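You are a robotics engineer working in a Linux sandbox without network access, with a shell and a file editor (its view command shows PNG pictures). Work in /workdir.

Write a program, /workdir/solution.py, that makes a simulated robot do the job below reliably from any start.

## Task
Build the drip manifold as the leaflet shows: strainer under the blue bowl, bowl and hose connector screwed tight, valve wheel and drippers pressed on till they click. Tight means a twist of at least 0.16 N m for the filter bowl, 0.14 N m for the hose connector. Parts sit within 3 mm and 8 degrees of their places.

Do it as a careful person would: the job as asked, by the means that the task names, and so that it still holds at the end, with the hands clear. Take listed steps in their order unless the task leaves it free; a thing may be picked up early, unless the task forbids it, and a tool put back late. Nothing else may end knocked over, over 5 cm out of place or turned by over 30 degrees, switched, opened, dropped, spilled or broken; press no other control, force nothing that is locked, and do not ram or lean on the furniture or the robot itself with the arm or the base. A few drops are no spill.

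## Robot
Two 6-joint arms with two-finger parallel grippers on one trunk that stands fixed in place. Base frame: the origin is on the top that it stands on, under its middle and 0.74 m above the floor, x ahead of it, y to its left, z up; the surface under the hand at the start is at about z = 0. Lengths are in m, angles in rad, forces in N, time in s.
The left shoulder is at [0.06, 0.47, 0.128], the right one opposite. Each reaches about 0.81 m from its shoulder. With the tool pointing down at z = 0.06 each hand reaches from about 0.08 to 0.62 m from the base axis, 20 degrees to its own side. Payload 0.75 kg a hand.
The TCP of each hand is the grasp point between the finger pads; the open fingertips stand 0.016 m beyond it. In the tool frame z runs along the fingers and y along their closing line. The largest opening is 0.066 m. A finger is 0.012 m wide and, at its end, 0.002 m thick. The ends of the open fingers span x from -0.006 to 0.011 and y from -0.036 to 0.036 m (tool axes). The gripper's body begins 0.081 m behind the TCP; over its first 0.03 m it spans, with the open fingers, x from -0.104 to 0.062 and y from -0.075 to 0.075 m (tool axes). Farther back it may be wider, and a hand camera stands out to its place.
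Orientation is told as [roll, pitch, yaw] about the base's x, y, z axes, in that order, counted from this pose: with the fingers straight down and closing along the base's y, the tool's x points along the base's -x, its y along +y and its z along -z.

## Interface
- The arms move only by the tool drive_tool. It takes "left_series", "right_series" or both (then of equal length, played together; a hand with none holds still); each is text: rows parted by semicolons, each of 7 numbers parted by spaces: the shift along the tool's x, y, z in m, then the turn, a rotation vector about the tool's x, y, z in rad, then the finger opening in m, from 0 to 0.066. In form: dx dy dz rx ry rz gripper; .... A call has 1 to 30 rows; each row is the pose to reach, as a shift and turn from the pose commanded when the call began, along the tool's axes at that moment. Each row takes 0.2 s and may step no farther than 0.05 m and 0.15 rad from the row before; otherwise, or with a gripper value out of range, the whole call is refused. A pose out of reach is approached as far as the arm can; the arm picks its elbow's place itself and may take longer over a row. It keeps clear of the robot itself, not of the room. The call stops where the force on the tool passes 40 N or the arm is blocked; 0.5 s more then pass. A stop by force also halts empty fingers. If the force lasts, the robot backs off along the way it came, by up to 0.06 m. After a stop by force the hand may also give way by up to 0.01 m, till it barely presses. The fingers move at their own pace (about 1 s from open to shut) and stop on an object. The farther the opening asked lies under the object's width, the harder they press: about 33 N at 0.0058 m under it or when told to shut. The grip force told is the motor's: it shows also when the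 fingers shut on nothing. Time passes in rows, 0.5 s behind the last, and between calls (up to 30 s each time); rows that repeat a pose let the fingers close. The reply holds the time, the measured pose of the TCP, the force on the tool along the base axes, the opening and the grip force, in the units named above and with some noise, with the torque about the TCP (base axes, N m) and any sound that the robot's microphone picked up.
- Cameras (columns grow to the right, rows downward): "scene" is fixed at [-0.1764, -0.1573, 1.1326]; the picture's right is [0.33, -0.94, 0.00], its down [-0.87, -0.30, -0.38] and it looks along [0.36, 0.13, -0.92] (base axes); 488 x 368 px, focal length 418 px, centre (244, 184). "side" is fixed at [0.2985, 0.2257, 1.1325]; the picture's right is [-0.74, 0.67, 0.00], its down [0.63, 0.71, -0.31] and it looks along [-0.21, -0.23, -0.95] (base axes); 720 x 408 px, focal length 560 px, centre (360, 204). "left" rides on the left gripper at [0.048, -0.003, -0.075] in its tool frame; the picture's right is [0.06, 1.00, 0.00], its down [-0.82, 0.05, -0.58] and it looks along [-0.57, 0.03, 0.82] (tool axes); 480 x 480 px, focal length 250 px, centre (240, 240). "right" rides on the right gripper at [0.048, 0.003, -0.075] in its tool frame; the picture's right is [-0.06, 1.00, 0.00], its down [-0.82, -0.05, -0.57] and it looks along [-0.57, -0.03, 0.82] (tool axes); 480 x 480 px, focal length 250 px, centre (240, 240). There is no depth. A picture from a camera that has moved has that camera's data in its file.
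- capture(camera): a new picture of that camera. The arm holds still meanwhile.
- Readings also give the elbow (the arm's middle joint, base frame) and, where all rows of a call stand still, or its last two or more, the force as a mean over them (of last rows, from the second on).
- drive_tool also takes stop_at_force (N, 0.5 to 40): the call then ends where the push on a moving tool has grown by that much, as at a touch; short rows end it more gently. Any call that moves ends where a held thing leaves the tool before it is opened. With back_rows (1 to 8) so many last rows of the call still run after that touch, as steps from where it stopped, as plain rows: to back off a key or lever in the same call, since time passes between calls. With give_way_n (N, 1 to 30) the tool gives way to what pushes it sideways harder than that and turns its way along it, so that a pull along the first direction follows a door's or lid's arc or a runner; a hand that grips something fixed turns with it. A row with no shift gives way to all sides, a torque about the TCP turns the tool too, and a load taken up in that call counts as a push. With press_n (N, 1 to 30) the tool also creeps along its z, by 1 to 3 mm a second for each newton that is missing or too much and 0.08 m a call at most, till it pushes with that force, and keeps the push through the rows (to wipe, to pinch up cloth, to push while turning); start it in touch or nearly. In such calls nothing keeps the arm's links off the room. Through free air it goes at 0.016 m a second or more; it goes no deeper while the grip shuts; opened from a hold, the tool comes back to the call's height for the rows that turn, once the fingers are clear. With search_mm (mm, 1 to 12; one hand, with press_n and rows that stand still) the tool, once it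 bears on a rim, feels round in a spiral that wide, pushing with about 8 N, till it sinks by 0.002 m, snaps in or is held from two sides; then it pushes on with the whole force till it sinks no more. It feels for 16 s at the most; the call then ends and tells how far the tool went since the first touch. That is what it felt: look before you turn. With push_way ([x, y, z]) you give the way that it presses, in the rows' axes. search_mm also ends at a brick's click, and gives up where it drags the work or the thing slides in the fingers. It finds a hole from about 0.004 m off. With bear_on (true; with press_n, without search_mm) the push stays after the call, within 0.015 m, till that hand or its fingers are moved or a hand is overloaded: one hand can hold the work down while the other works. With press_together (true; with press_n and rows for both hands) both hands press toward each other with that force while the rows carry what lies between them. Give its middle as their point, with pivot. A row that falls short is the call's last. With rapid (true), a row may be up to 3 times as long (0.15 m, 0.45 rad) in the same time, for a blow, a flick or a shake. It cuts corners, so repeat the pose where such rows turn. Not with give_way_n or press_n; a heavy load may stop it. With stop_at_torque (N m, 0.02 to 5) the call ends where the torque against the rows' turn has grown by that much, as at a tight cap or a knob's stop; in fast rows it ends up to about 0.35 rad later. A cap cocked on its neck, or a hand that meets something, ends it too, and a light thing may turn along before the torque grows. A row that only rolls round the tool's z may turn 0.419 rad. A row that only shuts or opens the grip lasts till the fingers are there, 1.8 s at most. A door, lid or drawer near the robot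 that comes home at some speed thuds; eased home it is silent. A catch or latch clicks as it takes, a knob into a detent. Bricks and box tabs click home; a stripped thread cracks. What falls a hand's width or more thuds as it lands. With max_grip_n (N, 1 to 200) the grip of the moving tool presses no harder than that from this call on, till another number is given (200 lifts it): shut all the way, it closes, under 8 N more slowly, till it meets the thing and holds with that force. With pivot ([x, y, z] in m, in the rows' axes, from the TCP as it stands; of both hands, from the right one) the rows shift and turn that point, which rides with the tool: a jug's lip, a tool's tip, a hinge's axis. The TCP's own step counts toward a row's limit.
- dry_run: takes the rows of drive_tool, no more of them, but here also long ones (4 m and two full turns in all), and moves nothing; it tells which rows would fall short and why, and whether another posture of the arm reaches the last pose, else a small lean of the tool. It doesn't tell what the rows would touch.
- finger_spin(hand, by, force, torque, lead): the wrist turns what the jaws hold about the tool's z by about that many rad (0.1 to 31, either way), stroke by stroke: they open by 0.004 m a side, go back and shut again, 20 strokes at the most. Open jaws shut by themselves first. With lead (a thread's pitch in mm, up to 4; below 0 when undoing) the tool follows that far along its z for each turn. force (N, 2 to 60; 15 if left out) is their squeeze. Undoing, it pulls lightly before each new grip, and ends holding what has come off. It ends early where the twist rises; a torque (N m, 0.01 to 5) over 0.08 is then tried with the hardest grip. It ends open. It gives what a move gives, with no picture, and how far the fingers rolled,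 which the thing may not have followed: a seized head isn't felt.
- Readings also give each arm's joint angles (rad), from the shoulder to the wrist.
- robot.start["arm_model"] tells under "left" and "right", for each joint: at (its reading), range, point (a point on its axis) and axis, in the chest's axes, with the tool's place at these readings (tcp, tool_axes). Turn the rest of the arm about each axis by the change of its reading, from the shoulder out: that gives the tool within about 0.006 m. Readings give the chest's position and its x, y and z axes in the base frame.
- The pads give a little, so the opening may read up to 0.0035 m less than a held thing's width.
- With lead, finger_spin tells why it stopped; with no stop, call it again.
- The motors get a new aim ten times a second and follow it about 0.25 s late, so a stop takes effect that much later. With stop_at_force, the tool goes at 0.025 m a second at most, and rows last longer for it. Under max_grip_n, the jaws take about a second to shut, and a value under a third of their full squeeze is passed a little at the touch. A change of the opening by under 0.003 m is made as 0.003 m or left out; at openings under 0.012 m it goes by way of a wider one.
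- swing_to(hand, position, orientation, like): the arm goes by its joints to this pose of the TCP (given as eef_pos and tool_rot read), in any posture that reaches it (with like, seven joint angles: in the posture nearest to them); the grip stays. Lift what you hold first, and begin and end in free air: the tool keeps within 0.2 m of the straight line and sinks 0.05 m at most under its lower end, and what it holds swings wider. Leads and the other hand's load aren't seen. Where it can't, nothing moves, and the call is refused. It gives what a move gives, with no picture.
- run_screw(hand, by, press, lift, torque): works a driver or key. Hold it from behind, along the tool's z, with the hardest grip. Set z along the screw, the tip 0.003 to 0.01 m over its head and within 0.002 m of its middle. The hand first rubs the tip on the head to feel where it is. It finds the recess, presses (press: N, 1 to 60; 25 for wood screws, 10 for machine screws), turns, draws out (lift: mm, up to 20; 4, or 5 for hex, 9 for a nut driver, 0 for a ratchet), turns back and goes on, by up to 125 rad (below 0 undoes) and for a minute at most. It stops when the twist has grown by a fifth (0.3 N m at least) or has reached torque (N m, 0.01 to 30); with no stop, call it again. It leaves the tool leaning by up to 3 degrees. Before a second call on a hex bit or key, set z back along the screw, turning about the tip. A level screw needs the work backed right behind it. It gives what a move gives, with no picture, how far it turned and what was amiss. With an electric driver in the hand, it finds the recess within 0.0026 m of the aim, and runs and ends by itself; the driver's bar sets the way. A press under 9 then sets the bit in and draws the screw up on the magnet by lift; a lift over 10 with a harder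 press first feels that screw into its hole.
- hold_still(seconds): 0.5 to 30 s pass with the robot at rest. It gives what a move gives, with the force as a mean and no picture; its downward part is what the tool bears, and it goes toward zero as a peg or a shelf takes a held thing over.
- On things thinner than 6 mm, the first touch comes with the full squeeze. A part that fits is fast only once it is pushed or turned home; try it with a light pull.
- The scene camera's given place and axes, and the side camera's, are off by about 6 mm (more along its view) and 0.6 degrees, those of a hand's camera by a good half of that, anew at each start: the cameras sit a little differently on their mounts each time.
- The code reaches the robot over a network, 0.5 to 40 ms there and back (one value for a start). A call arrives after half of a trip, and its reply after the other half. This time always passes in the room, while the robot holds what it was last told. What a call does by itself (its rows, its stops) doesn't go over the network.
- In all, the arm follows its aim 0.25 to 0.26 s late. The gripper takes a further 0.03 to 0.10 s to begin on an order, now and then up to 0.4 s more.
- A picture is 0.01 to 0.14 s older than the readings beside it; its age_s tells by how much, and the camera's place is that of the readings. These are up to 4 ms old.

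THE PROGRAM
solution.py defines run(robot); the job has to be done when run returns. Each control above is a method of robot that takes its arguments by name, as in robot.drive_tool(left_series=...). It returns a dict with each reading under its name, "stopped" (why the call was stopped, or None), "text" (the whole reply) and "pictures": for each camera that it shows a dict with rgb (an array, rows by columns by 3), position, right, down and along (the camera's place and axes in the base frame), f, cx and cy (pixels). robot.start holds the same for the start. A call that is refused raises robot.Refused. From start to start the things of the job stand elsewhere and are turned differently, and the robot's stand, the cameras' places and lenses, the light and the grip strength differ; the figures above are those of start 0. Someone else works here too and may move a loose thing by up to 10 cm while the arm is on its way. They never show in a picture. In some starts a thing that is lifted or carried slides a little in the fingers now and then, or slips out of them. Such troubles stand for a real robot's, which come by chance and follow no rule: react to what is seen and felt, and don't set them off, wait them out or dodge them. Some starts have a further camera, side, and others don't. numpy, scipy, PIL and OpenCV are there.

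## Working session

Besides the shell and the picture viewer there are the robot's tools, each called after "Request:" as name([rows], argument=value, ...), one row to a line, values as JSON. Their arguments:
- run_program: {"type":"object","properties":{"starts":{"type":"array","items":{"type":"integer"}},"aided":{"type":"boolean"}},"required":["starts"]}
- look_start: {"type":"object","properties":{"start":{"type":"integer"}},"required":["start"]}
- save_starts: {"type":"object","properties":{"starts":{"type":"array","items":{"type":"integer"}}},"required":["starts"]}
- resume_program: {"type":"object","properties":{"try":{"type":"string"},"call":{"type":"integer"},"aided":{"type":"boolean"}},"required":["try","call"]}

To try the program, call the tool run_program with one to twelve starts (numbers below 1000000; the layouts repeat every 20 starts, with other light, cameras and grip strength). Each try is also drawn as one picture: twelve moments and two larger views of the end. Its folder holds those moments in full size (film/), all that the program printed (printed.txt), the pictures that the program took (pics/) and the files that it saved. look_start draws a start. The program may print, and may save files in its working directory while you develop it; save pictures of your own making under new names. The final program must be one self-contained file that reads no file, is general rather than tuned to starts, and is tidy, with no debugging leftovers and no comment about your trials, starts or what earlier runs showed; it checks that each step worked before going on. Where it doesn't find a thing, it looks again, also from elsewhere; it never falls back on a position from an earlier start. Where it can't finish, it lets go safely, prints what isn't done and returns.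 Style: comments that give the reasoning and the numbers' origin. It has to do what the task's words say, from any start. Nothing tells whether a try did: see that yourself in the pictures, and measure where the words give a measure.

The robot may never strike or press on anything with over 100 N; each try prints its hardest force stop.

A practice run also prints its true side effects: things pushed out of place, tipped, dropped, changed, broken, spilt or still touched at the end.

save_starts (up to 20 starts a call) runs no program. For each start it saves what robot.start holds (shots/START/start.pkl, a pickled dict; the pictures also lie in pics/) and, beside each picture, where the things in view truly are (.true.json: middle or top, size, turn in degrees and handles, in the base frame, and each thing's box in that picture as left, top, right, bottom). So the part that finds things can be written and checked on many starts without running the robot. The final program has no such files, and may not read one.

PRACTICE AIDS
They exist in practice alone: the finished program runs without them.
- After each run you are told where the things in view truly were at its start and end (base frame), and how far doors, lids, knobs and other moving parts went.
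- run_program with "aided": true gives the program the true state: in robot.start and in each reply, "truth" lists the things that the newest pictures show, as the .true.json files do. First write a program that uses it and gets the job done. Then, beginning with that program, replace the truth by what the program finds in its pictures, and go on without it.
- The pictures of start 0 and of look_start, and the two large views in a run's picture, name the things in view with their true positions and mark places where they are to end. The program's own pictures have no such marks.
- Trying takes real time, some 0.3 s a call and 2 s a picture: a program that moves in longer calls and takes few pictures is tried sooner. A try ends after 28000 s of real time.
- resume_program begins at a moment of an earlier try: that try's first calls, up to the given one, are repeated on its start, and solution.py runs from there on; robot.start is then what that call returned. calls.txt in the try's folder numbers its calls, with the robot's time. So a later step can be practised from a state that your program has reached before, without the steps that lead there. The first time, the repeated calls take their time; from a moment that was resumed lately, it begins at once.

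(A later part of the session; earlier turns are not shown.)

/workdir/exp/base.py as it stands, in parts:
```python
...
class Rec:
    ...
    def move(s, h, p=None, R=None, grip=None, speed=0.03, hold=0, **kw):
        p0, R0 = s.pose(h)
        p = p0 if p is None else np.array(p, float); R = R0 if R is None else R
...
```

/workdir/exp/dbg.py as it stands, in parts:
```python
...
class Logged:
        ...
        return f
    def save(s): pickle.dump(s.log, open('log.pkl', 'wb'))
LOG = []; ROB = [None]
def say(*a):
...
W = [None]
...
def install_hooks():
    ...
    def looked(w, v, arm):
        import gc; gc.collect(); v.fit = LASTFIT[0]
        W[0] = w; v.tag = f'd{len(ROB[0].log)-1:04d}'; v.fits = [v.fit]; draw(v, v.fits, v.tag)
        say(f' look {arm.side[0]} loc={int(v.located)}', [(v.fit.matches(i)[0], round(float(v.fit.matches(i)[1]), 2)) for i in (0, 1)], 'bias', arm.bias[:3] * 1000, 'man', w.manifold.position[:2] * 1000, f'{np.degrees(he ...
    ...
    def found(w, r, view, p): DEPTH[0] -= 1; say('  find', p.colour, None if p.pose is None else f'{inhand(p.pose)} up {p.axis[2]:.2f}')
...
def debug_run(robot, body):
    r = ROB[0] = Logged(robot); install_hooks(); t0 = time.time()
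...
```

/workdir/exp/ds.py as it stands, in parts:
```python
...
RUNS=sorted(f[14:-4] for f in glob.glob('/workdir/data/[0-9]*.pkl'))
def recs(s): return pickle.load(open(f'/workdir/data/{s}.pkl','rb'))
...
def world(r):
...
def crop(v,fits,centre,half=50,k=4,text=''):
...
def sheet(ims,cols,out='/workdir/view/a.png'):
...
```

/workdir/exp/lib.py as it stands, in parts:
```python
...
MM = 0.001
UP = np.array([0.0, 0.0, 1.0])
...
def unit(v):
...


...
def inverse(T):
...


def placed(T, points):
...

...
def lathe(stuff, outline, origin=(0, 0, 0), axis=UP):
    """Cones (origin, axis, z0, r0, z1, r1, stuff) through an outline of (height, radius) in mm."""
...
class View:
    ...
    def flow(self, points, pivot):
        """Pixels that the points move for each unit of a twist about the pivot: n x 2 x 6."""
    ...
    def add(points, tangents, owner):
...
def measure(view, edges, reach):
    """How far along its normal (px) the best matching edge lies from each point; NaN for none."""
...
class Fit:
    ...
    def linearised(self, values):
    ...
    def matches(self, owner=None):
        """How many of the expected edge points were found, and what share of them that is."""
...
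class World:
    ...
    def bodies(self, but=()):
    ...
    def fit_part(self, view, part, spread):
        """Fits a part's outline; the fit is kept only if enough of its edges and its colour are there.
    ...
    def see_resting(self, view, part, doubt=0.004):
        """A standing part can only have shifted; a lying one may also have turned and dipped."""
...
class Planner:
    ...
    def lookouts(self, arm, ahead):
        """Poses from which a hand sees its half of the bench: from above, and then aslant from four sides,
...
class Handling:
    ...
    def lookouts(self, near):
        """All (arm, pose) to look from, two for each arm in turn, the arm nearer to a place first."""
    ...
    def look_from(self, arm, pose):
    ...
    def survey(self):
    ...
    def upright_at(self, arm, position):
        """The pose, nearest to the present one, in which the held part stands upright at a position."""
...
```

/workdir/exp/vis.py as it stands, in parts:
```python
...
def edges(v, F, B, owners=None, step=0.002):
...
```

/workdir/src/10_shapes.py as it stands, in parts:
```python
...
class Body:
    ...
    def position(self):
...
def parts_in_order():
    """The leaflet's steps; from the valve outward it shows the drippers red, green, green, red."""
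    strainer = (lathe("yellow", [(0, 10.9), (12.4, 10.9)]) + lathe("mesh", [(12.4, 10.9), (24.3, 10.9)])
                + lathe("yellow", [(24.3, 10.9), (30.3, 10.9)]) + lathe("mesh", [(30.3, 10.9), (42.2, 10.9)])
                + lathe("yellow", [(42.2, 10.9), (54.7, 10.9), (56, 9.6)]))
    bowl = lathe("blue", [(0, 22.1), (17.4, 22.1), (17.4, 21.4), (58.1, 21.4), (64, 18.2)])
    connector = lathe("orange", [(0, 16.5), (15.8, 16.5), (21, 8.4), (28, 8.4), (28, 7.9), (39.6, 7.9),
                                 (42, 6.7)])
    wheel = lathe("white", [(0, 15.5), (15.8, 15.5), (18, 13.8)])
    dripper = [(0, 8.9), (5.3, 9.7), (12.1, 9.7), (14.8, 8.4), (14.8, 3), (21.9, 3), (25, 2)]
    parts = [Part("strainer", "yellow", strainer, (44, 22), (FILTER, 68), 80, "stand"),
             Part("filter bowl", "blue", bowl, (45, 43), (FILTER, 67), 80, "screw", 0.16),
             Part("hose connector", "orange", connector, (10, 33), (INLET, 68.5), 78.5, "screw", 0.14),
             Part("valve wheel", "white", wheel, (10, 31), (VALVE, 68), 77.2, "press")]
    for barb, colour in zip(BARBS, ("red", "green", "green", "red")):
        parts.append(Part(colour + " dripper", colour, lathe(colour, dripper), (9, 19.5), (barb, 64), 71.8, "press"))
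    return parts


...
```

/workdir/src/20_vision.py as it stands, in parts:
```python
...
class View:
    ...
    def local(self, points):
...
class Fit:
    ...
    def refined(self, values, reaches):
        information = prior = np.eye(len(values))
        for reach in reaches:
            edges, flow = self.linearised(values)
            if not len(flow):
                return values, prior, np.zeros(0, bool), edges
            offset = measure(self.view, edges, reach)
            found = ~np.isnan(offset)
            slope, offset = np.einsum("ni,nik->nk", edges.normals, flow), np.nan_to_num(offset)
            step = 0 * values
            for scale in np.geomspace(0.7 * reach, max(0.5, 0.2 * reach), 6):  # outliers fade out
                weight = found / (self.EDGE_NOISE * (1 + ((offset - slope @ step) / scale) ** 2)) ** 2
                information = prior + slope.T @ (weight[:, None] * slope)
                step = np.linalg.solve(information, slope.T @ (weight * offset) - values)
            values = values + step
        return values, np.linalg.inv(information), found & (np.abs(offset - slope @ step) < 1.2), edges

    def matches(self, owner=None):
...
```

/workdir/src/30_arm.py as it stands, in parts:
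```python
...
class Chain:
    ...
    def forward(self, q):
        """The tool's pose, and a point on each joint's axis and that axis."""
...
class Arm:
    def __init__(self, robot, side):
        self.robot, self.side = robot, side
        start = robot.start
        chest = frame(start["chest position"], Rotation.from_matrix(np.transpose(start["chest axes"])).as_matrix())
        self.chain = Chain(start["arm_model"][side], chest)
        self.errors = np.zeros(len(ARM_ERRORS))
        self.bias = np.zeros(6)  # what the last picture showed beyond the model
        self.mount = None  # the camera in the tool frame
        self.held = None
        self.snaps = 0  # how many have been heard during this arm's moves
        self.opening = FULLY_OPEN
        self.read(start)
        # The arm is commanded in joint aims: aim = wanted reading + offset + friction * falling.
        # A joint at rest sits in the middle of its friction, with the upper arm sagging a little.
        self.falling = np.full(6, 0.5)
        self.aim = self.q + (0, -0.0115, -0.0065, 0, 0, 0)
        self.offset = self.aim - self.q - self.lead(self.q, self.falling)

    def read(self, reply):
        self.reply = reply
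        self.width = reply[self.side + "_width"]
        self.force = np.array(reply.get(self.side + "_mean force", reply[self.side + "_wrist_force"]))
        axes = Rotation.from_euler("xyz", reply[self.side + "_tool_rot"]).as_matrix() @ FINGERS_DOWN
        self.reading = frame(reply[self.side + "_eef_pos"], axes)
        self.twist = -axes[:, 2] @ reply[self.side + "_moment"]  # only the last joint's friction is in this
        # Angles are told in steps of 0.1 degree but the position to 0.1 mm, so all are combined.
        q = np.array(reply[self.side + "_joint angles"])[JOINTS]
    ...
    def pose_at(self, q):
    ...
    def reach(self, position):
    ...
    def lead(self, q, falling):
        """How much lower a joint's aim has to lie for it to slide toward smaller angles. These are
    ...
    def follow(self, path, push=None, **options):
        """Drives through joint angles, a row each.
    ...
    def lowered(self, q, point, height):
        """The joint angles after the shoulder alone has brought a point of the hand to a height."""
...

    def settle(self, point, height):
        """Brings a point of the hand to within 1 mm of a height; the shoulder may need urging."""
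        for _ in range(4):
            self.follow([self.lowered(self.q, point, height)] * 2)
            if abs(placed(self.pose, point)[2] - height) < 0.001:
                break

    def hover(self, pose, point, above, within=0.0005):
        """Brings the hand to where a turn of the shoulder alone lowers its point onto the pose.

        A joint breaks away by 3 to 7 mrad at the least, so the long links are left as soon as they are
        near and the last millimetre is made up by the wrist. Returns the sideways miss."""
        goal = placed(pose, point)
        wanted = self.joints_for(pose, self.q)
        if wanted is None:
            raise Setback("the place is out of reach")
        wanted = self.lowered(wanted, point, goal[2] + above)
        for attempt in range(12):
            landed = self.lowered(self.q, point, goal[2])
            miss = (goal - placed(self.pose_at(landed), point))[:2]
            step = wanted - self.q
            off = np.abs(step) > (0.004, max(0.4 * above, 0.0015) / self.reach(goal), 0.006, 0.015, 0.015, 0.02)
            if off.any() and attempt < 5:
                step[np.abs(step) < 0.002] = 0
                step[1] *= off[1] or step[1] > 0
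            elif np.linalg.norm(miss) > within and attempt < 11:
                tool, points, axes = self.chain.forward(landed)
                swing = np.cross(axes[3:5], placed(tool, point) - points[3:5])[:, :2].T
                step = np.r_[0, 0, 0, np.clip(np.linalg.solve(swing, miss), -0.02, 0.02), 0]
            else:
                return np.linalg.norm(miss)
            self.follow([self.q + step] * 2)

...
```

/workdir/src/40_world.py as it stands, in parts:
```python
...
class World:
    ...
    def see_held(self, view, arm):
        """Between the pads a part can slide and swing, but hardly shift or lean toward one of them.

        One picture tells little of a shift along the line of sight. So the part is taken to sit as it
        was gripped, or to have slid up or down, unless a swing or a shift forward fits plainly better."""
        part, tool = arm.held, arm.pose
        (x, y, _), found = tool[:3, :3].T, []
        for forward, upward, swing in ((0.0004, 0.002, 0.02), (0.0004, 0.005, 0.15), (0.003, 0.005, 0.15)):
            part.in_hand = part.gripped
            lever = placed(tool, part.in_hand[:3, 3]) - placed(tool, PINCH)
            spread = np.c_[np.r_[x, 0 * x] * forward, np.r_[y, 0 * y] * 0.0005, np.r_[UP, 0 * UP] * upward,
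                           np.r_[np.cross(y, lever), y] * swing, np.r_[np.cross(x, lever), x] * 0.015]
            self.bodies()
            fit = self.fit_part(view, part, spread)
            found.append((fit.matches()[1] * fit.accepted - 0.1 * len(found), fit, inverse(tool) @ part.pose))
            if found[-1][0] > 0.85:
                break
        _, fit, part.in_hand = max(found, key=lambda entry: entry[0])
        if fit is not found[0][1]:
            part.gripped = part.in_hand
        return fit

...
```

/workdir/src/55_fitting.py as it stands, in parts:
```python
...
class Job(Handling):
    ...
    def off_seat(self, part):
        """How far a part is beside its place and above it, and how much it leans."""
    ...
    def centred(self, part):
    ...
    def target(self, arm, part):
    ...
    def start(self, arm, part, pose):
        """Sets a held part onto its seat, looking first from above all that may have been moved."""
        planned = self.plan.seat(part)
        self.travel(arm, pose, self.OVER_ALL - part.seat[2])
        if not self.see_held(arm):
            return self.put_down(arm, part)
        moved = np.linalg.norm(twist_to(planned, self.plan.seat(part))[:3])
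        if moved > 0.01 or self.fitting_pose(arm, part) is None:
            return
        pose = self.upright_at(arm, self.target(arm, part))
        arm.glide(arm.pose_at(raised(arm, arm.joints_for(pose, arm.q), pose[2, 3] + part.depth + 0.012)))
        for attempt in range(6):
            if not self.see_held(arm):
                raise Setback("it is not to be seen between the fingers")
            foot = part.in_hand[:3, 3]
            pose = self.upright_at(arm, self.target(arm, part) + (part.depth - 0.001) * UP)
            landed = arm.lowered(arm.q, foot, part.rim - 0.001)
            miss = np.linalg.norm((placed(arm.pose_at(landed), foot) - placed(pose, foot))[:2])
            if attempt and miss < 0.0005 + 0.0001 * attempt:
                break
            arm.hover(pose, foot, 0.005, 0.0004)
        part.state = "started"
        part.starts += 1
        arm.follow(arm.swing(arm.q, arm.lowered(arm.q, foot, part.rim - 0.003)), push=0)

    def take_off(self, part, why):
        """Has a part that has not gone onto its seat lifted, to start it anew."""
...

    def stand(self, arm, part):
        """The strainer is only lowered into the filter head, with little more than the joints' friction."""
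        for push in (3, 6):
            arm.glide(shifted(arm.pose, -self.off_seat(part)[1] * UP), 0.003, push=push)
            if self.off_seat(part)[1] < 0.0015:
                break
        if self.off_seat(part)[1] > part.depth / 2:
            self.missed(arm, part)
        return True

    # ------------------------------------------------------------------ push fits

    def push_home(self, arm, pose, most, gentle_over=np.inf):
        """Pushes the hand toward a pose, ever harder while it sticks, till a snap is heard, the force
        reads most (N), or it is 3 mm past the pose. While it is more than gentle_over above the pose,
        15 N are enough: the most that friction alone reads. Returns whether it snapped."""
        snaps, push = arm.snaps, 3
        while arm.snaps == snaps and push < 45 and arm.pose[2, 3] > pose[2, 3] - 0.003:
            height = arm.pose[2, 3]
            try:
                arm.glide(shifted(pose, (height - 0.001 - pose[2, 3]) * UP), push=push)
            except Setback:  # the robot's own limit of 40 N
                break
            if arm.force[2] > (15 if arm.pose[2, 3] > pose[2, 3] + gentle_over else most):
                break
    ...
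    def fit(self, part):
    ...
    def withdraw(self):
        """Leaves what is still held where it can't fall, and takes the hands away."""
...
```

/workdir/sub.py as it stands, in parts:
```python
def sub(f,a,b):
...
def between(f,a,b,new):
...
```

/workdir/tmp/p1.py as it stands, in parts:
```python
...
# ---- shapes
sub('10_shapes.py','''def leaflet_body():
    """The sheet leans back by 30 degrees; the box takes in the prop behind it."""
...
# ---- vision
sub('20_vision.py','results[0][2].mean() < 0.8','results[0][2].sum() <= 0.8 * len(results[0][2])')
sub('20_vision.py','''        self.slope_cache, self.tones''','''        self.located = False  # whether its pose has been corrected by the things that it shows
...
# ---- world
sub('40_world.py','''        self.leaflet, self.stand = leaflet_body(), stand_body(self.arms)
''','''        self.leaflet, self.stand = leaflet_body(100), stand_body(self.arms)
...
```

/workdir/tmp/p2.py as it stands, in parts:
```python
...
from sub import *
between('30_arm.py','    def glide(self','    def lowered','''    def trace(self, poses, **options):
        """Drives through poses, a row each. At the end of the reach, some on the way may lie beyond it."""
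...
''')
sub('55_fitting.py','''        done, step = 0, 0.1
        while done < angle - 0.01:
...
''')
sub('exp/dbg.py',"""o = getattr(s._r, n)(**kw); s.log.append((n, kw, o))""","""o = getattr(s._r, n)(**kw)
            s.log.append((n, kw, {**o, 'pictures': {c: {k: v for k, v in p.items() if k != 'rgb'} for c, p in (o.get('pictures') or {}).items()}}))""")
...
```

View /workdir/view/a.png

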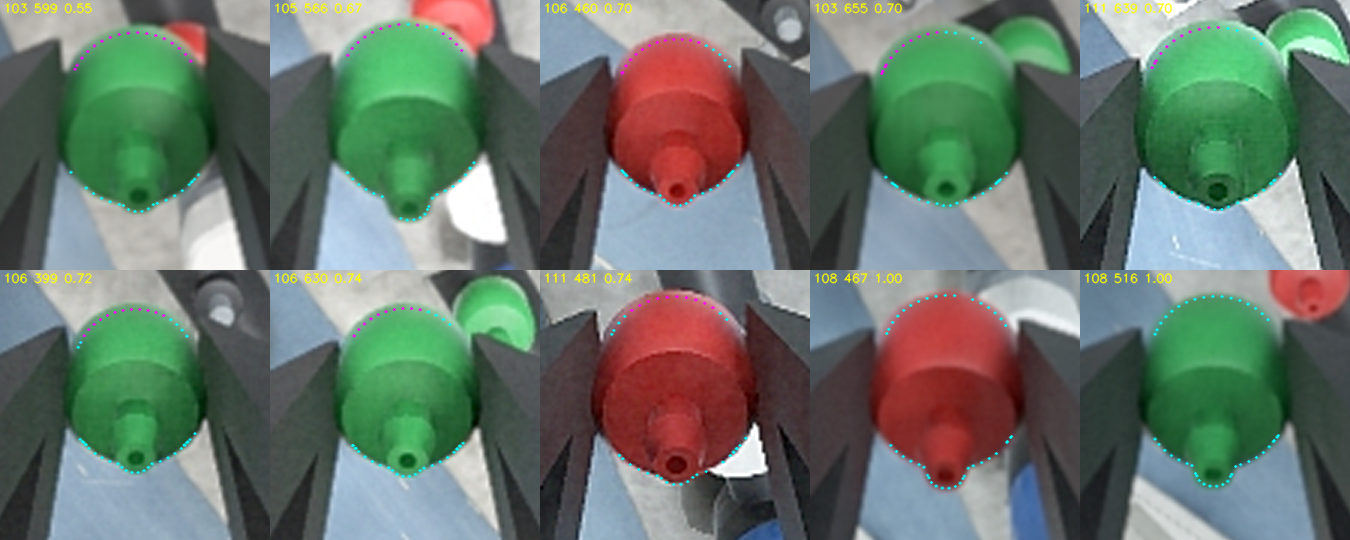

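```bash
cd /workdir && export OMP_NUM_THREADS=1 OPENBLAS_NUM_THREADS=1 && cat > exp/h2.py <<'E'
# joint calibration of a part's profile: vertices (z,r) are unknowns, poses are marginalised
from ds import *
import lib
which=sys.argv[1]
prof=dict(dripper=[(0, 8.9), (2.5,9.4),(5.3, 9.7), (12.1, 9.7), (14.8, 8.4), (14.8, 3), (21.9, 3), (25, 2)],
 wheel=[(0, 15.5), (15.8, 15.5), (18, 13.8)],connector=[(0, 16.5), (15.8, 16.5), (21, 8.4), (28, 8.4), (28, 7.9), (39.6, 7.9),(42, 6.7)],
 bowl=[(0, 22.1), (17.4, 22.1), (17.4, 21.4), (58.1, 21.4), (64, 18.2)])[which]
idx=dict(dripper=[4,5,6,7],wheel=[3],connector=[2],bowl=[1])[which]
prof=np.array(prof,float); cases=[]; rng=np.random.default_rng(0)
for s in RUNS:
    seen=set()
    for r in recs(s):
        for k in idx:
            st,pose,ih,g,held=r['parts'][k]
            if held and k not in seen and r['located']: seen.add(k); cases.append((r,k,'held'))
            if not held: seen.discard(k)
            if st=='loose' and pose is not None and pose[2,2]>.99 and r['located'] and np.linalg.norm(pose[:3,3]-r['pose'][:3,3])<0.16 and rng.random()<(0.25 if k>3 else 1): cases.append((r,k,'rest'))
print(len(cases),sum(c[2]=='held' for c in cases))
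for it in range(3):
    n=prof.size; H=np.eye(n)/1.0**2*4; b=np.zeros(n); H[0,0]=H[n-2,n-2]=1e6; sh={'held':[],'rest':[]}; vals=[]
    for r,k,kind in cases:
        w,a,v=world(r); p=w.parts[k]; p.cones=np.array(lathe(p.colour,[tuple(x) for x in prof]))
        if kind=='held':
            p.in_hand=p.gripped; w.bodies(); x,y,_=a.pose[:3,:3].T; S=np.c_[np.r_[x,0*x]*.0005,np.r_[y,0*y]*.0005,np.r_[UP,0*UP]*.001]
        else: S=np.eye(6)[:,:3]*(.004,.004,.0005)
        f=w.fit_part(v,p,S)
        if not f.accepted or f.matches()[1]<0.5: continue
        sh[kind].append(f.matches()[1])
        if kind=='held': vals.append(f.values*(.5,.5,1))
        e,fl=f.linearised(f.values); off=measure(v,e,3); ok=~np.isnan(off); off=np.nan_to_num(off)
        A=np.einsum('ni,nik->nk',e.normals,fl); G=np.einsum('ni,nik->nk',e.normals,v.flow(e.points,p.position)[:,:,:3])*MM
        loc=placed(inverse(p.pose),e.points)/MM; z,rad=loc[:,2],np.hypot(loc[:,0],loc[:,1]); gz=G@p.axis; gr=(G*(unit(loc*(1,1,0))@p.pose[:3,:3].T)).sum(1)
        d=prof[1:]-prof[:-1]; P=np.c_[z,rad][:,None]-prof[:-1]; u=np.clip((P*d).sum(2)/(d*d).sum(1),0,1); j=np.linalg.norm(P-u[...,None]*d,axis=2).argmin(1); u=u[np.arange(len(j)),j]
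        B=np.zeros((len(j),n)); I=np.arange(len(j))
        B[I,2*j]+=(1-u)*gz;B[I,2*j+1]+=(1-u)*gr;B[I,2*j+2]+=u*gz;B[I,2*j+3]+=u*gr
        Wt=ok/(2*(1+(off/2)**2))**2; C=np.linalg.inv(np.eye(3)+A.T@(Wt[:,None]*A)); AB=A.T@(Wt[:,None]*B)
        H+=B.T@(Wt[:,None]*B)-AB.T@C@AB; b+=B.T@(Wt*off)-AB.T@C@(A.T@(Wt*off)-f.values)
    print({k:np.round(np.percentile(v,[10,50]),2).tolist() for k,v in sh.items()},'held shift',np.round(np.mean(vals,0),2).tolist(),np.round(np.std(vals,0),2).tolist())
    flat=np.nonzero(np.diff(prof[:,0])==0)[0]; prof=prof+np.linalg.solve(H,b).reshape(-1,2); prof[flat+1,0]=prof[flat,0]; print(np.round(prof,1).tolist())
E
cd exp && (timeout 500 python3 h2.py dripper > ../tmp/o1.txt 2>&1 &) ; for p in wheel connector bowl; do timeout 180 python3 h2.py $p; done; sleep 5; cat ../tmp/o1.txt
```

```text
26 8
{'held': [0.72, 0.92], 'rest': [0.83, 0.95]} held shift [-0.03, 0.02, -0.07] [0.15, 0.04, 0.36]
[[0.0, 15.6], [15.3, 15.7], [18.0, 13.5]]
{'held': [0.8, 0.94], 'rest': [0.73, 0.96]} held shift [-0.06, 0.03, 0.11] [0.15, 0.06, 0.32]
[[0.0, 15.6], [15.1, 15.7], [18.0, 13.4]]
{'held': [0.82, 0.9], 'rest': [0.74, 0.96]} held shift [-0.08, 0.03, 0.18] [0.15, 0.06, 0.31]
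[[0.0, 15.6], [15.0, 15.8], [18.0, 13.4]]
22 7
{'held': [0.86, 0.89], 'rest': [0.81, 0.85]} held shift [0.13, 0.0, -0.19] [0.18, 0.15, 0.57]
[[-0.0, 16.4], [16.1, 16.5], [21.0, 8.4], [28.0, 8.4], [28.0, 7.9], [39.7, 7.9], [42.0, 6.8]]
{'held': [0.86, 0.92], 'rest': [0.82, 0.85]} held shift [0.23, -0.0, -0.24] [0.18, 0.15, 0.57]
[[-0.0, 16.3], [16.2, 16.4], [21.0, 8.4], [28.0, 8.4], [28.0, 7.9], [39.8, 7.9], [42.0, 6.9]]
{'held': [0.86, 0.91], 'rest': [0.82, 0.87]} held shift [0.26, -0.0, -0.27] [0.18, 0.15, 0.57]
[[-0.0, 16.3], [16.3, 16.4], [21.0, 8.4], [28.0, 8.4], [28.0, 7.9], [39.8, 7.9], [42.0, 6.9]]
35 13
{'held': [0.66, 0.81], 'rest': [0.65, 0.73]} held shift [0.04, -0.04, -0.31] [0.11, 0.09, 0.38]
[[0.0, 22.0], [17.1, 22.2], [17.1, 21.1], [57.9, 21.4], [64.0, 18.1]]
{'held': [0.7, 0.83], 'rest': [0.68, 0.76]} held shift [0.06, -0.03, -0.17] [0.12, 0.1, 0.41]
[[-0.0, 22.0], [16.8, 22.3], [16.8, 21.0], [57.7, 21.5], [64.0, 18.1]]
{'held': [0.7, 0.82], 'rest': [0.68, 0.76]} held shift [0.08, -0.02, -0.16] [0.13, 0.1, 0.41]
[[-0.0, 22.0], [16.3, 22.4], [16.3, 21.0], [57.7, 21.5], [64.0, 18.1]]
85 39
{'held': [0.7, 0.84], 'rest': [0.75, 0.89]} held shift [-0.01, 0.02, 0.01] [0.13, 0.07, 0.21]
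[[-0.0, 8.9], [2.5, 9.2], [5.6, 9.6], [12.2, 9.7], [15.0, 8.4], [15.0, 3.0], [22.0, 3.1], [25.0, 2.2]]
{'held': [0.7, 0.82], 'rest': [0.8, 0.91]} held shift [0.06, 0.02, -0.13] [0.14, 0.06, 0.22]
[[-0.0, 8.9], [2.5, 9.1], [5.7, 9.5], [12.2, 9.7], [15.0, 8.5], [15.0, 3.0], [22.1, 3.1], [25.0, 2.3]]
{'held': [0.69, 0.84], 'rest': [0.81, 0.91]} held shift [0.08, 0.02, -0.19] [0.15, 0.06, 0.22]
[[-0.0, 8.9], [2.5, 9.1], [5.7, 9.5], [12.1, 9.8], [14.9, 8.6], [14.9, 3.0], [22.1, 3.1], [25.0, 2.3]]
```

```bash
cd /workdir && export OMP_NUM_THREADS=1 OPENBLAS_NUM_THREADS=1 && cat > exp/h3.py <<'E'
from ds import *
np.set_printoptions(formatter={'float':lambda x:f'{x:4.1f}'})
ims=[]
for s in RUNS:
    seen=set(); last=None
    for r in recs(s):
        k=[i for i,p in enumerate(r['parts']) if p[4]]
        if k and k[0]>=4 and r['tool'][2,3]>0.14 and k[0] not in seen:
            seen.add(k[0]); out=[]
            for rr in (last,r):
                w,a,v=world(rr); p=w.parts[k[0]]; x,y,_=a.pose[:3,:3].T
                if rr is r: p.in_hand=p.gripped; w.bodies()
                else: w.see_resting(v,p)
                f0=w.fit_part(v,p,np.c_[np.r_[x,0*x]*.0001]); p0=p.position
                if (s,r['i']) in (('103',599),('105',566),('106',460),('111',481)): ims.append(crop(v,[f0],placed(p.pose,0.012*UP),40,4,f"{s} {rr['i']}"))
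                f=w.fit_part(v,p,np.c_[np.r_[x,0*x]*.01,np.r_[y,0*y]*.01,np.r_[UP,0*UP]*.01]); out+=[f'{f0.matches()[1]:.2f} {f.matches()[1]:.2f}',f.values*10,'|']
            print(s,r['i'],r['side'][0],*out,f"w {r['width']*1000:.1f} lean {np.degrees(np.arcsin(a.pose[2,0])):.0f}")
        if not k: last=r
sheet(ims[::2]+ims[1::2],4)
E
cd exp && timeout 300 python3 h3.py
```

```text
103 459 r 0.92 0.92 [-0.1 -0.0 -0.1] | 0.85 0.97 [ 1.3  0.1  2.4] | w 18.2 lean -1
103 529 r 0.92 0.92 [ 0.0  0.0  0.1] | 0.74 0.82 [ 1.5  0.1  1.8] | w 18.8 lean -1
103 599 r 1.00 1.00 [ 0.2  0.0  0.4] | 0.54 0.91 [ 2.6  0.1  3.3] | w 18.2 lean -1
103 655 r 0.99 0.99 [ 0.2  0.0  0.3] | 0.31 0.86 [ 1.6  0.0  1.5] | w 18.5 lean -2
105 415 r 0.88 0.93 [-0.3 -0.0 -0.3] | 0.79 0.95 [ 1.3 -0.0  1.3] | w 18.9 lean -9
105 470 r 0.88 0.98 [-0.7 -0.0 -0.9] | 0.96 1.00 [ 1.2  0.1  1.6] | w 18.9 lean -10
105 566 r 0.84 0.98 [-0.6 -0.0 -0.9] | 0.60 0.97 [ 1.7  0.1  1.7] | w 18.6 lean -9
105 623 r 0.80 0.95 [-0.8 -0.0 -1.1] | 0.75 1.00 [ 1.5 -0.0  1.5] | w 18.3 lean -9
106 399 r 0.96 1.00 [ 0.7  0.1  1.3] | 0.78 0.93 [ 2.1  0.2  3.0] | w 18.6 lean -1
106 460 r 0.89 0.97 [ 0.6  0.1  0.9] | 0.72 0.95 [ 1.9  0.1  2.4] | w 18.6 lean -1
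106 518 r 0.89 0.89 [ 0.2  0.0  0.2] | 0.75 0.92 [ 1.8  0.1  2.4] | w 18.2 lean -1
106 630 r 0.95 0.97 [ 0.6  0.1  1.2] | 0.44 0.97 [ 1.6  0.1  3.4] | w 18.6 lean -1
108 413 r 0.89 0.94 [-0.8 -0.1 -1.2] | 1.00 1.00 [ 0.8  0.1  0.7] | w 18.4 lean -10
108 467 r 0.91 0.98 [-0.7 -0.1 -1.2] | 0.95 1.00 [ 1.0  0.1  1.0] | w 18.7 lean -9
108 516 r 0.81 0.97 [-0.9 -0.1 -1.4] | 1.00 1.00 [ 1.1  0.1  1.4] | w 18.4 lean -9
108 581 r 0.85 1.00 [-0.6 -0.1 -1.0] | 0.78 1.00 [ 1.4  0.2  1.5] | w 19.1 lean -10
109 415 r 0.90 1.00 [-0.8 -0.2 -1.5] | 0.85 0.90 [ 0.7 -0.0  0.6] | w 18.3 lean -1
109 477 r 0.84 0.97 [-1.2 -0.0 -2.0] | 0.78 0.83 [-1.2 -0.1 -1.6] | w 18.3 lean -1
109 533 r 1.00 1.00 [-0.5  0.0 -1.1] | 0.82 0.85 [ 0.4 -0.2  0.1] | w 18.8 lean -1
109 605 r 0.99 1.00 [-0.5 -0.1 -1.1] | 0.88 0.90 [ 0.6  0.0  0.8] | w 18.6 lean -1
111 426 r 0.99 0.99 [-0.1 -0.0 -0.1] | 0.77 0.93 [ 1.5  0.1  1.7] | w 18.5 lean -1
111 481 r 1.00 1.00 [-0.2 -0.0 -0.3] | 0.65 0.95 [ 1.8  0.3  2.7] | w 18.5 lean -0
111 544 r 0.97 0.97 [ 0.0  0.0  0.0] | 0.76 0.90 [ 1.6  0.3  2.0] | w 18.5 lean -1
111 639 r 0.95 1.00 [-0.2 -0.0 -0.7] | 0.72 0.92 [ 2.1  0.2  2.7] | w 18.5 lean -1
112 422 l 0.92 0.93 [-0.1  0.0 -0.3] | 0.68 0.87 [ 2.0 -0.0  2.5] | w 18.9 lean -0
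112 471 l 1.00 1.00 [-0.2  0.0 -0.5] | 0.86 0.94 [ 0.7  0.2  0.9] | w 18.5 lean 0
112 529 l 0.96 1.00 [-0.7  0.1 -1.1] | 0.88 0.86 [ 1.7 -0.1  2.6] | w 18.7 lean -0
112 583 l 0.93 1.00 [-0.7  0.1 -1.1] | 0.77 0.77 [ 0.9  0.0  1.5] | w 18.7 lean -1
```

View /workdir/view/a.png

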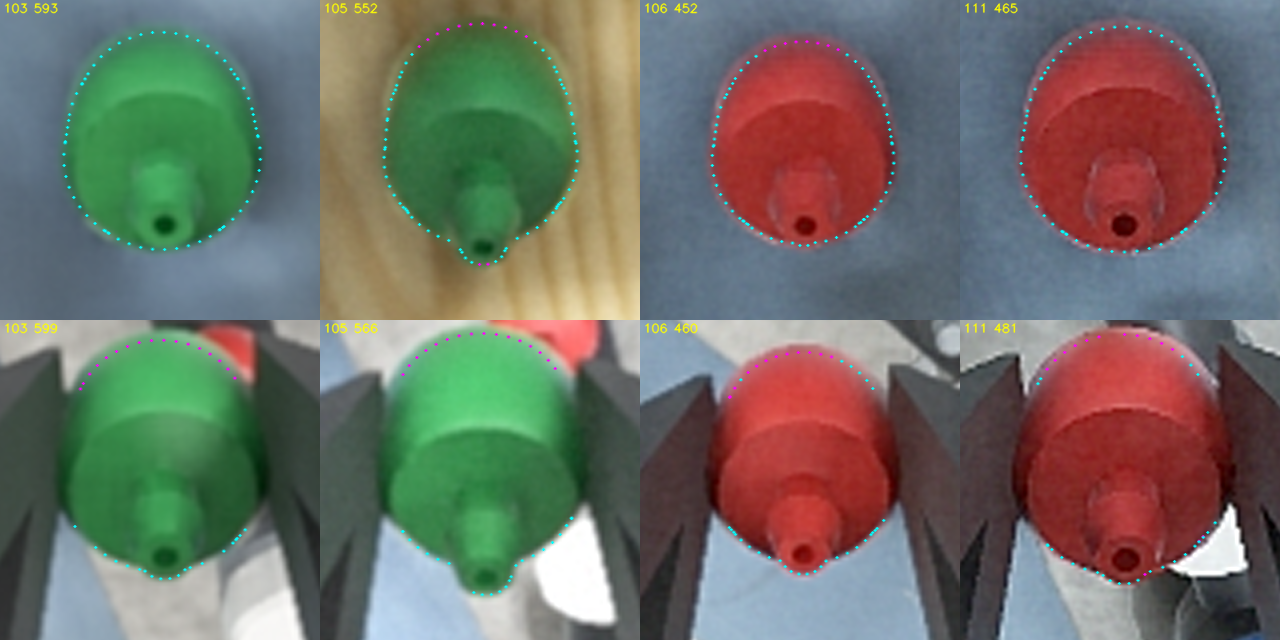

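```bash
cd /workdir && python3 - <<'E'
from sub import *
sub('10_shapes.py',"dripper = [(0, 8.9), (5.3, 9.7), (12.1, 9.7), (14.8, 8.4), (14.8, 3), (21.9, 3), (25, 2)]","dripper = [(0, 9), (5.6, 9.8), (12.1, 9.9), (15, 8.6), (15, 3), (22, 3.1), (25, 2.3)]")
sub('10_shapes.py',"[(0, 15.5), (15.8, 15.5), (18, 13.8)]","[(0, 15.6), (15.2, 15.7), (18, 13.5)]")
sub('10_shapes.py',"[(0, 22.1), (17.4, 22.1), (17.4, 21.4), (58.1, 21.4), (64, 18.2)]","[(0, 22.1), (17, 22.2), (17, 21.2), (57.9, 21.4), (64, 18.1)]")
sub('20_vision.py',"""        return values, np.linalg.inv(information), found & (np.abs(offset - slope @ step) < 1.2), edges
""","""        # A rounded edge seems to lie up to 0.3 mm farther in or out, by what is behind it.
        near = np.abs(offset - slope @ step) < 1 + 0.0003 * self.view.focal / self.view.local(edges.points)[:, 2]
        return values, np.linalg.inv(information), found & near, edges
""")
sub('40_world.py',"""            found.append((fit.matches()[1] * fit.accepted - 0.1 * len(found), fit, inverse(tool) @ part.pose))
            if found[-1][0] > 0.85:""","""            found.append((fit.matches()[1] * fit.accepted - 0.15 * len(found), fit, inverse(tool) @ part.pose))
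            if found[-1][0] > 0.8:""")
sub('30_arm.py',"""        self.offset = self.aim - self.q - self.lead(self.q, self.falling)

    def read(""","""        self.offset = self.aim - self.q - self.lead(self.q, self.falling)
        self.offsets = [self.offset]

    def read(""")
sub('30_arm.py',"""            self.offset = self.aim - self.q - self.lead(self.q, self.falling)
        return reply
""","""            self.offset = self.aim - self.q - self.lead(self.q, self.falling)
            self.offsets.append(self.offset)
        return reply

    def unwind(self):
        \"\"\"Stops urging all joints but the shoulder, or they would break away during its next move.\"\"\"
        others = np.arange(6) != 1
        self.offset = np.where(others, np.mean(self.offsets[-25:], 0), self.offset)
        self.falling = np.where(others, 0.5, self.falling)
""")
sub('30_arm.py',"""            else:
                return np.linalg.norm(miss)""","""            else:
                self.unwind()
                return np.linalg.norm(miss)""")
between('55_fitting.py',"    def stand(self","    # ------------------------------------------------------------------ push fits",'''    def stand(self, arm, part):
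        """The strainer is only lowered into the filter head. That narrows half-way down, and a strainer
        pushed onto this ledge swings in the fingers; so it goes by steps, with little more than friction."""
        foot, ledge, stuck = part.in_hand[:3, 3], part.depth / 2, 0
        for _ in range(14):
            proud = self.off_seat(part)[1]
            if proud < 0.0005 or stuck > 1:
                break
            pose = self.upright_at(arm, self.target(arm, part) + (ledge - 0.001) * UP)
            if proud > ledge - 0.002 and np.linalg.norm(arm.miss(foot, placed(pose, foot))) > 0.0011:
                arm.hover(pose, foot, 0.005)
                stuck = 0
            else:
                arm.follow([arm.lowered(arm.q, foot, part.position[2] - 0.003)] * 2,
                           push=None if proud > ledge + 0.002 else 2 * stuck)
                stuck = (stuck + 1) * (proud - 0.0005 < self.off_seat(part)[1] < ledge + 0.002)
        self.see_held(arm)
        if not self.centred(part):
            self.take_off(part, "it has swung in the fingers")
        if self.off_seat(part)[1] > ledge / 2:
            self.take_off(part, "it has missed its seat")
        return True

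''')
sub('30_arm.py',"""    def settle(self""",'''    def miss(self, point, goal):
        """How far beside a goal a point of the hand would come down by the shoulder alone."""
        return (goal - placed(self.pose_at(self.lowered(self.q, point, goal[2])), point))[:2]

    def settle(self''')
sub('30_arm.py',"""            landed = self.lowered(self.q, point, goal[2])
            miss = (goal - placed(self.pose_at(landed), point))[:2]
            step = wanted - self.q
""","""            miss, step = self.miss(point, goal), wanted - self.q
""")
sub('30_arm.py',"self.chain.forward(landed)","self.chain.forward(self.q)")
sub('55_fitting.py',"""            landed = arm.lowered(arm.q, foot, part.rim - 0.001)
            miss = np.linalg.norm((placed(arm.pose_at(landed), foot) - placed(pose, foot))[:2])
            if attempt and miss < 0.0005 + 0.0001 * attempt:""","""            if attempt and np.linalg.norm(arm.miss(foot, placed(pose, foot))) < 0.0005 + 0.0001 * attempt:""")
sub('exp/dbg.py',"""        W[0] = w; v.tag""","""        w.bodies(); r = ROB[0]; o = r.log[-1][2]
        REC.append(dict(i=len(r.log) - 1, n=sum(l[0] == 'capture' for l in r.log) - 1, pic=o['pictures'][arm.side], pose=v.pose, located=v.located, tool=arm.pose, width=arm.width, side=arm.side, mount=arm.mount,
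            large=[b.pose for b in (w.manifold, w.board, w.leaflet)], parts=[(p.state, p.pose, p.in_hand, p.gripped, arm.held is p) for p in w.parts], truth=o.get('truth')))
        W[0] = w; v.tag""")
sub('exp/dbg.py',"    def save(s): pickle.dump(s.log, open('log.pkl', 'wb'))","    def save(s): pickle.dump(s.log, open('log.pkl', 'wb')); pickle.dump(REC, open('rec.pkl', 'wb'))")
sub('exp/dbg.py',"LOG = []; ROB","REC = []; LOG = []; ROB")
E
cat > exp/e10.py <<'E'
def body(r):
    j = Job(r); j.survey()
    for arm, pose in j.lookouts(j.world.board.position):
        if arm is min(j.world.arms, key=lambda a: a.reach(j.world.board.position)): j.look_from(arm, pose)
    j.fit(j.world.parts[0]); j.withdraw()
def run(robot): debug_run(robot, body)
E
./build.sh exp/dbg.py exp/e10.py
```

```text
2082 solution.py
```

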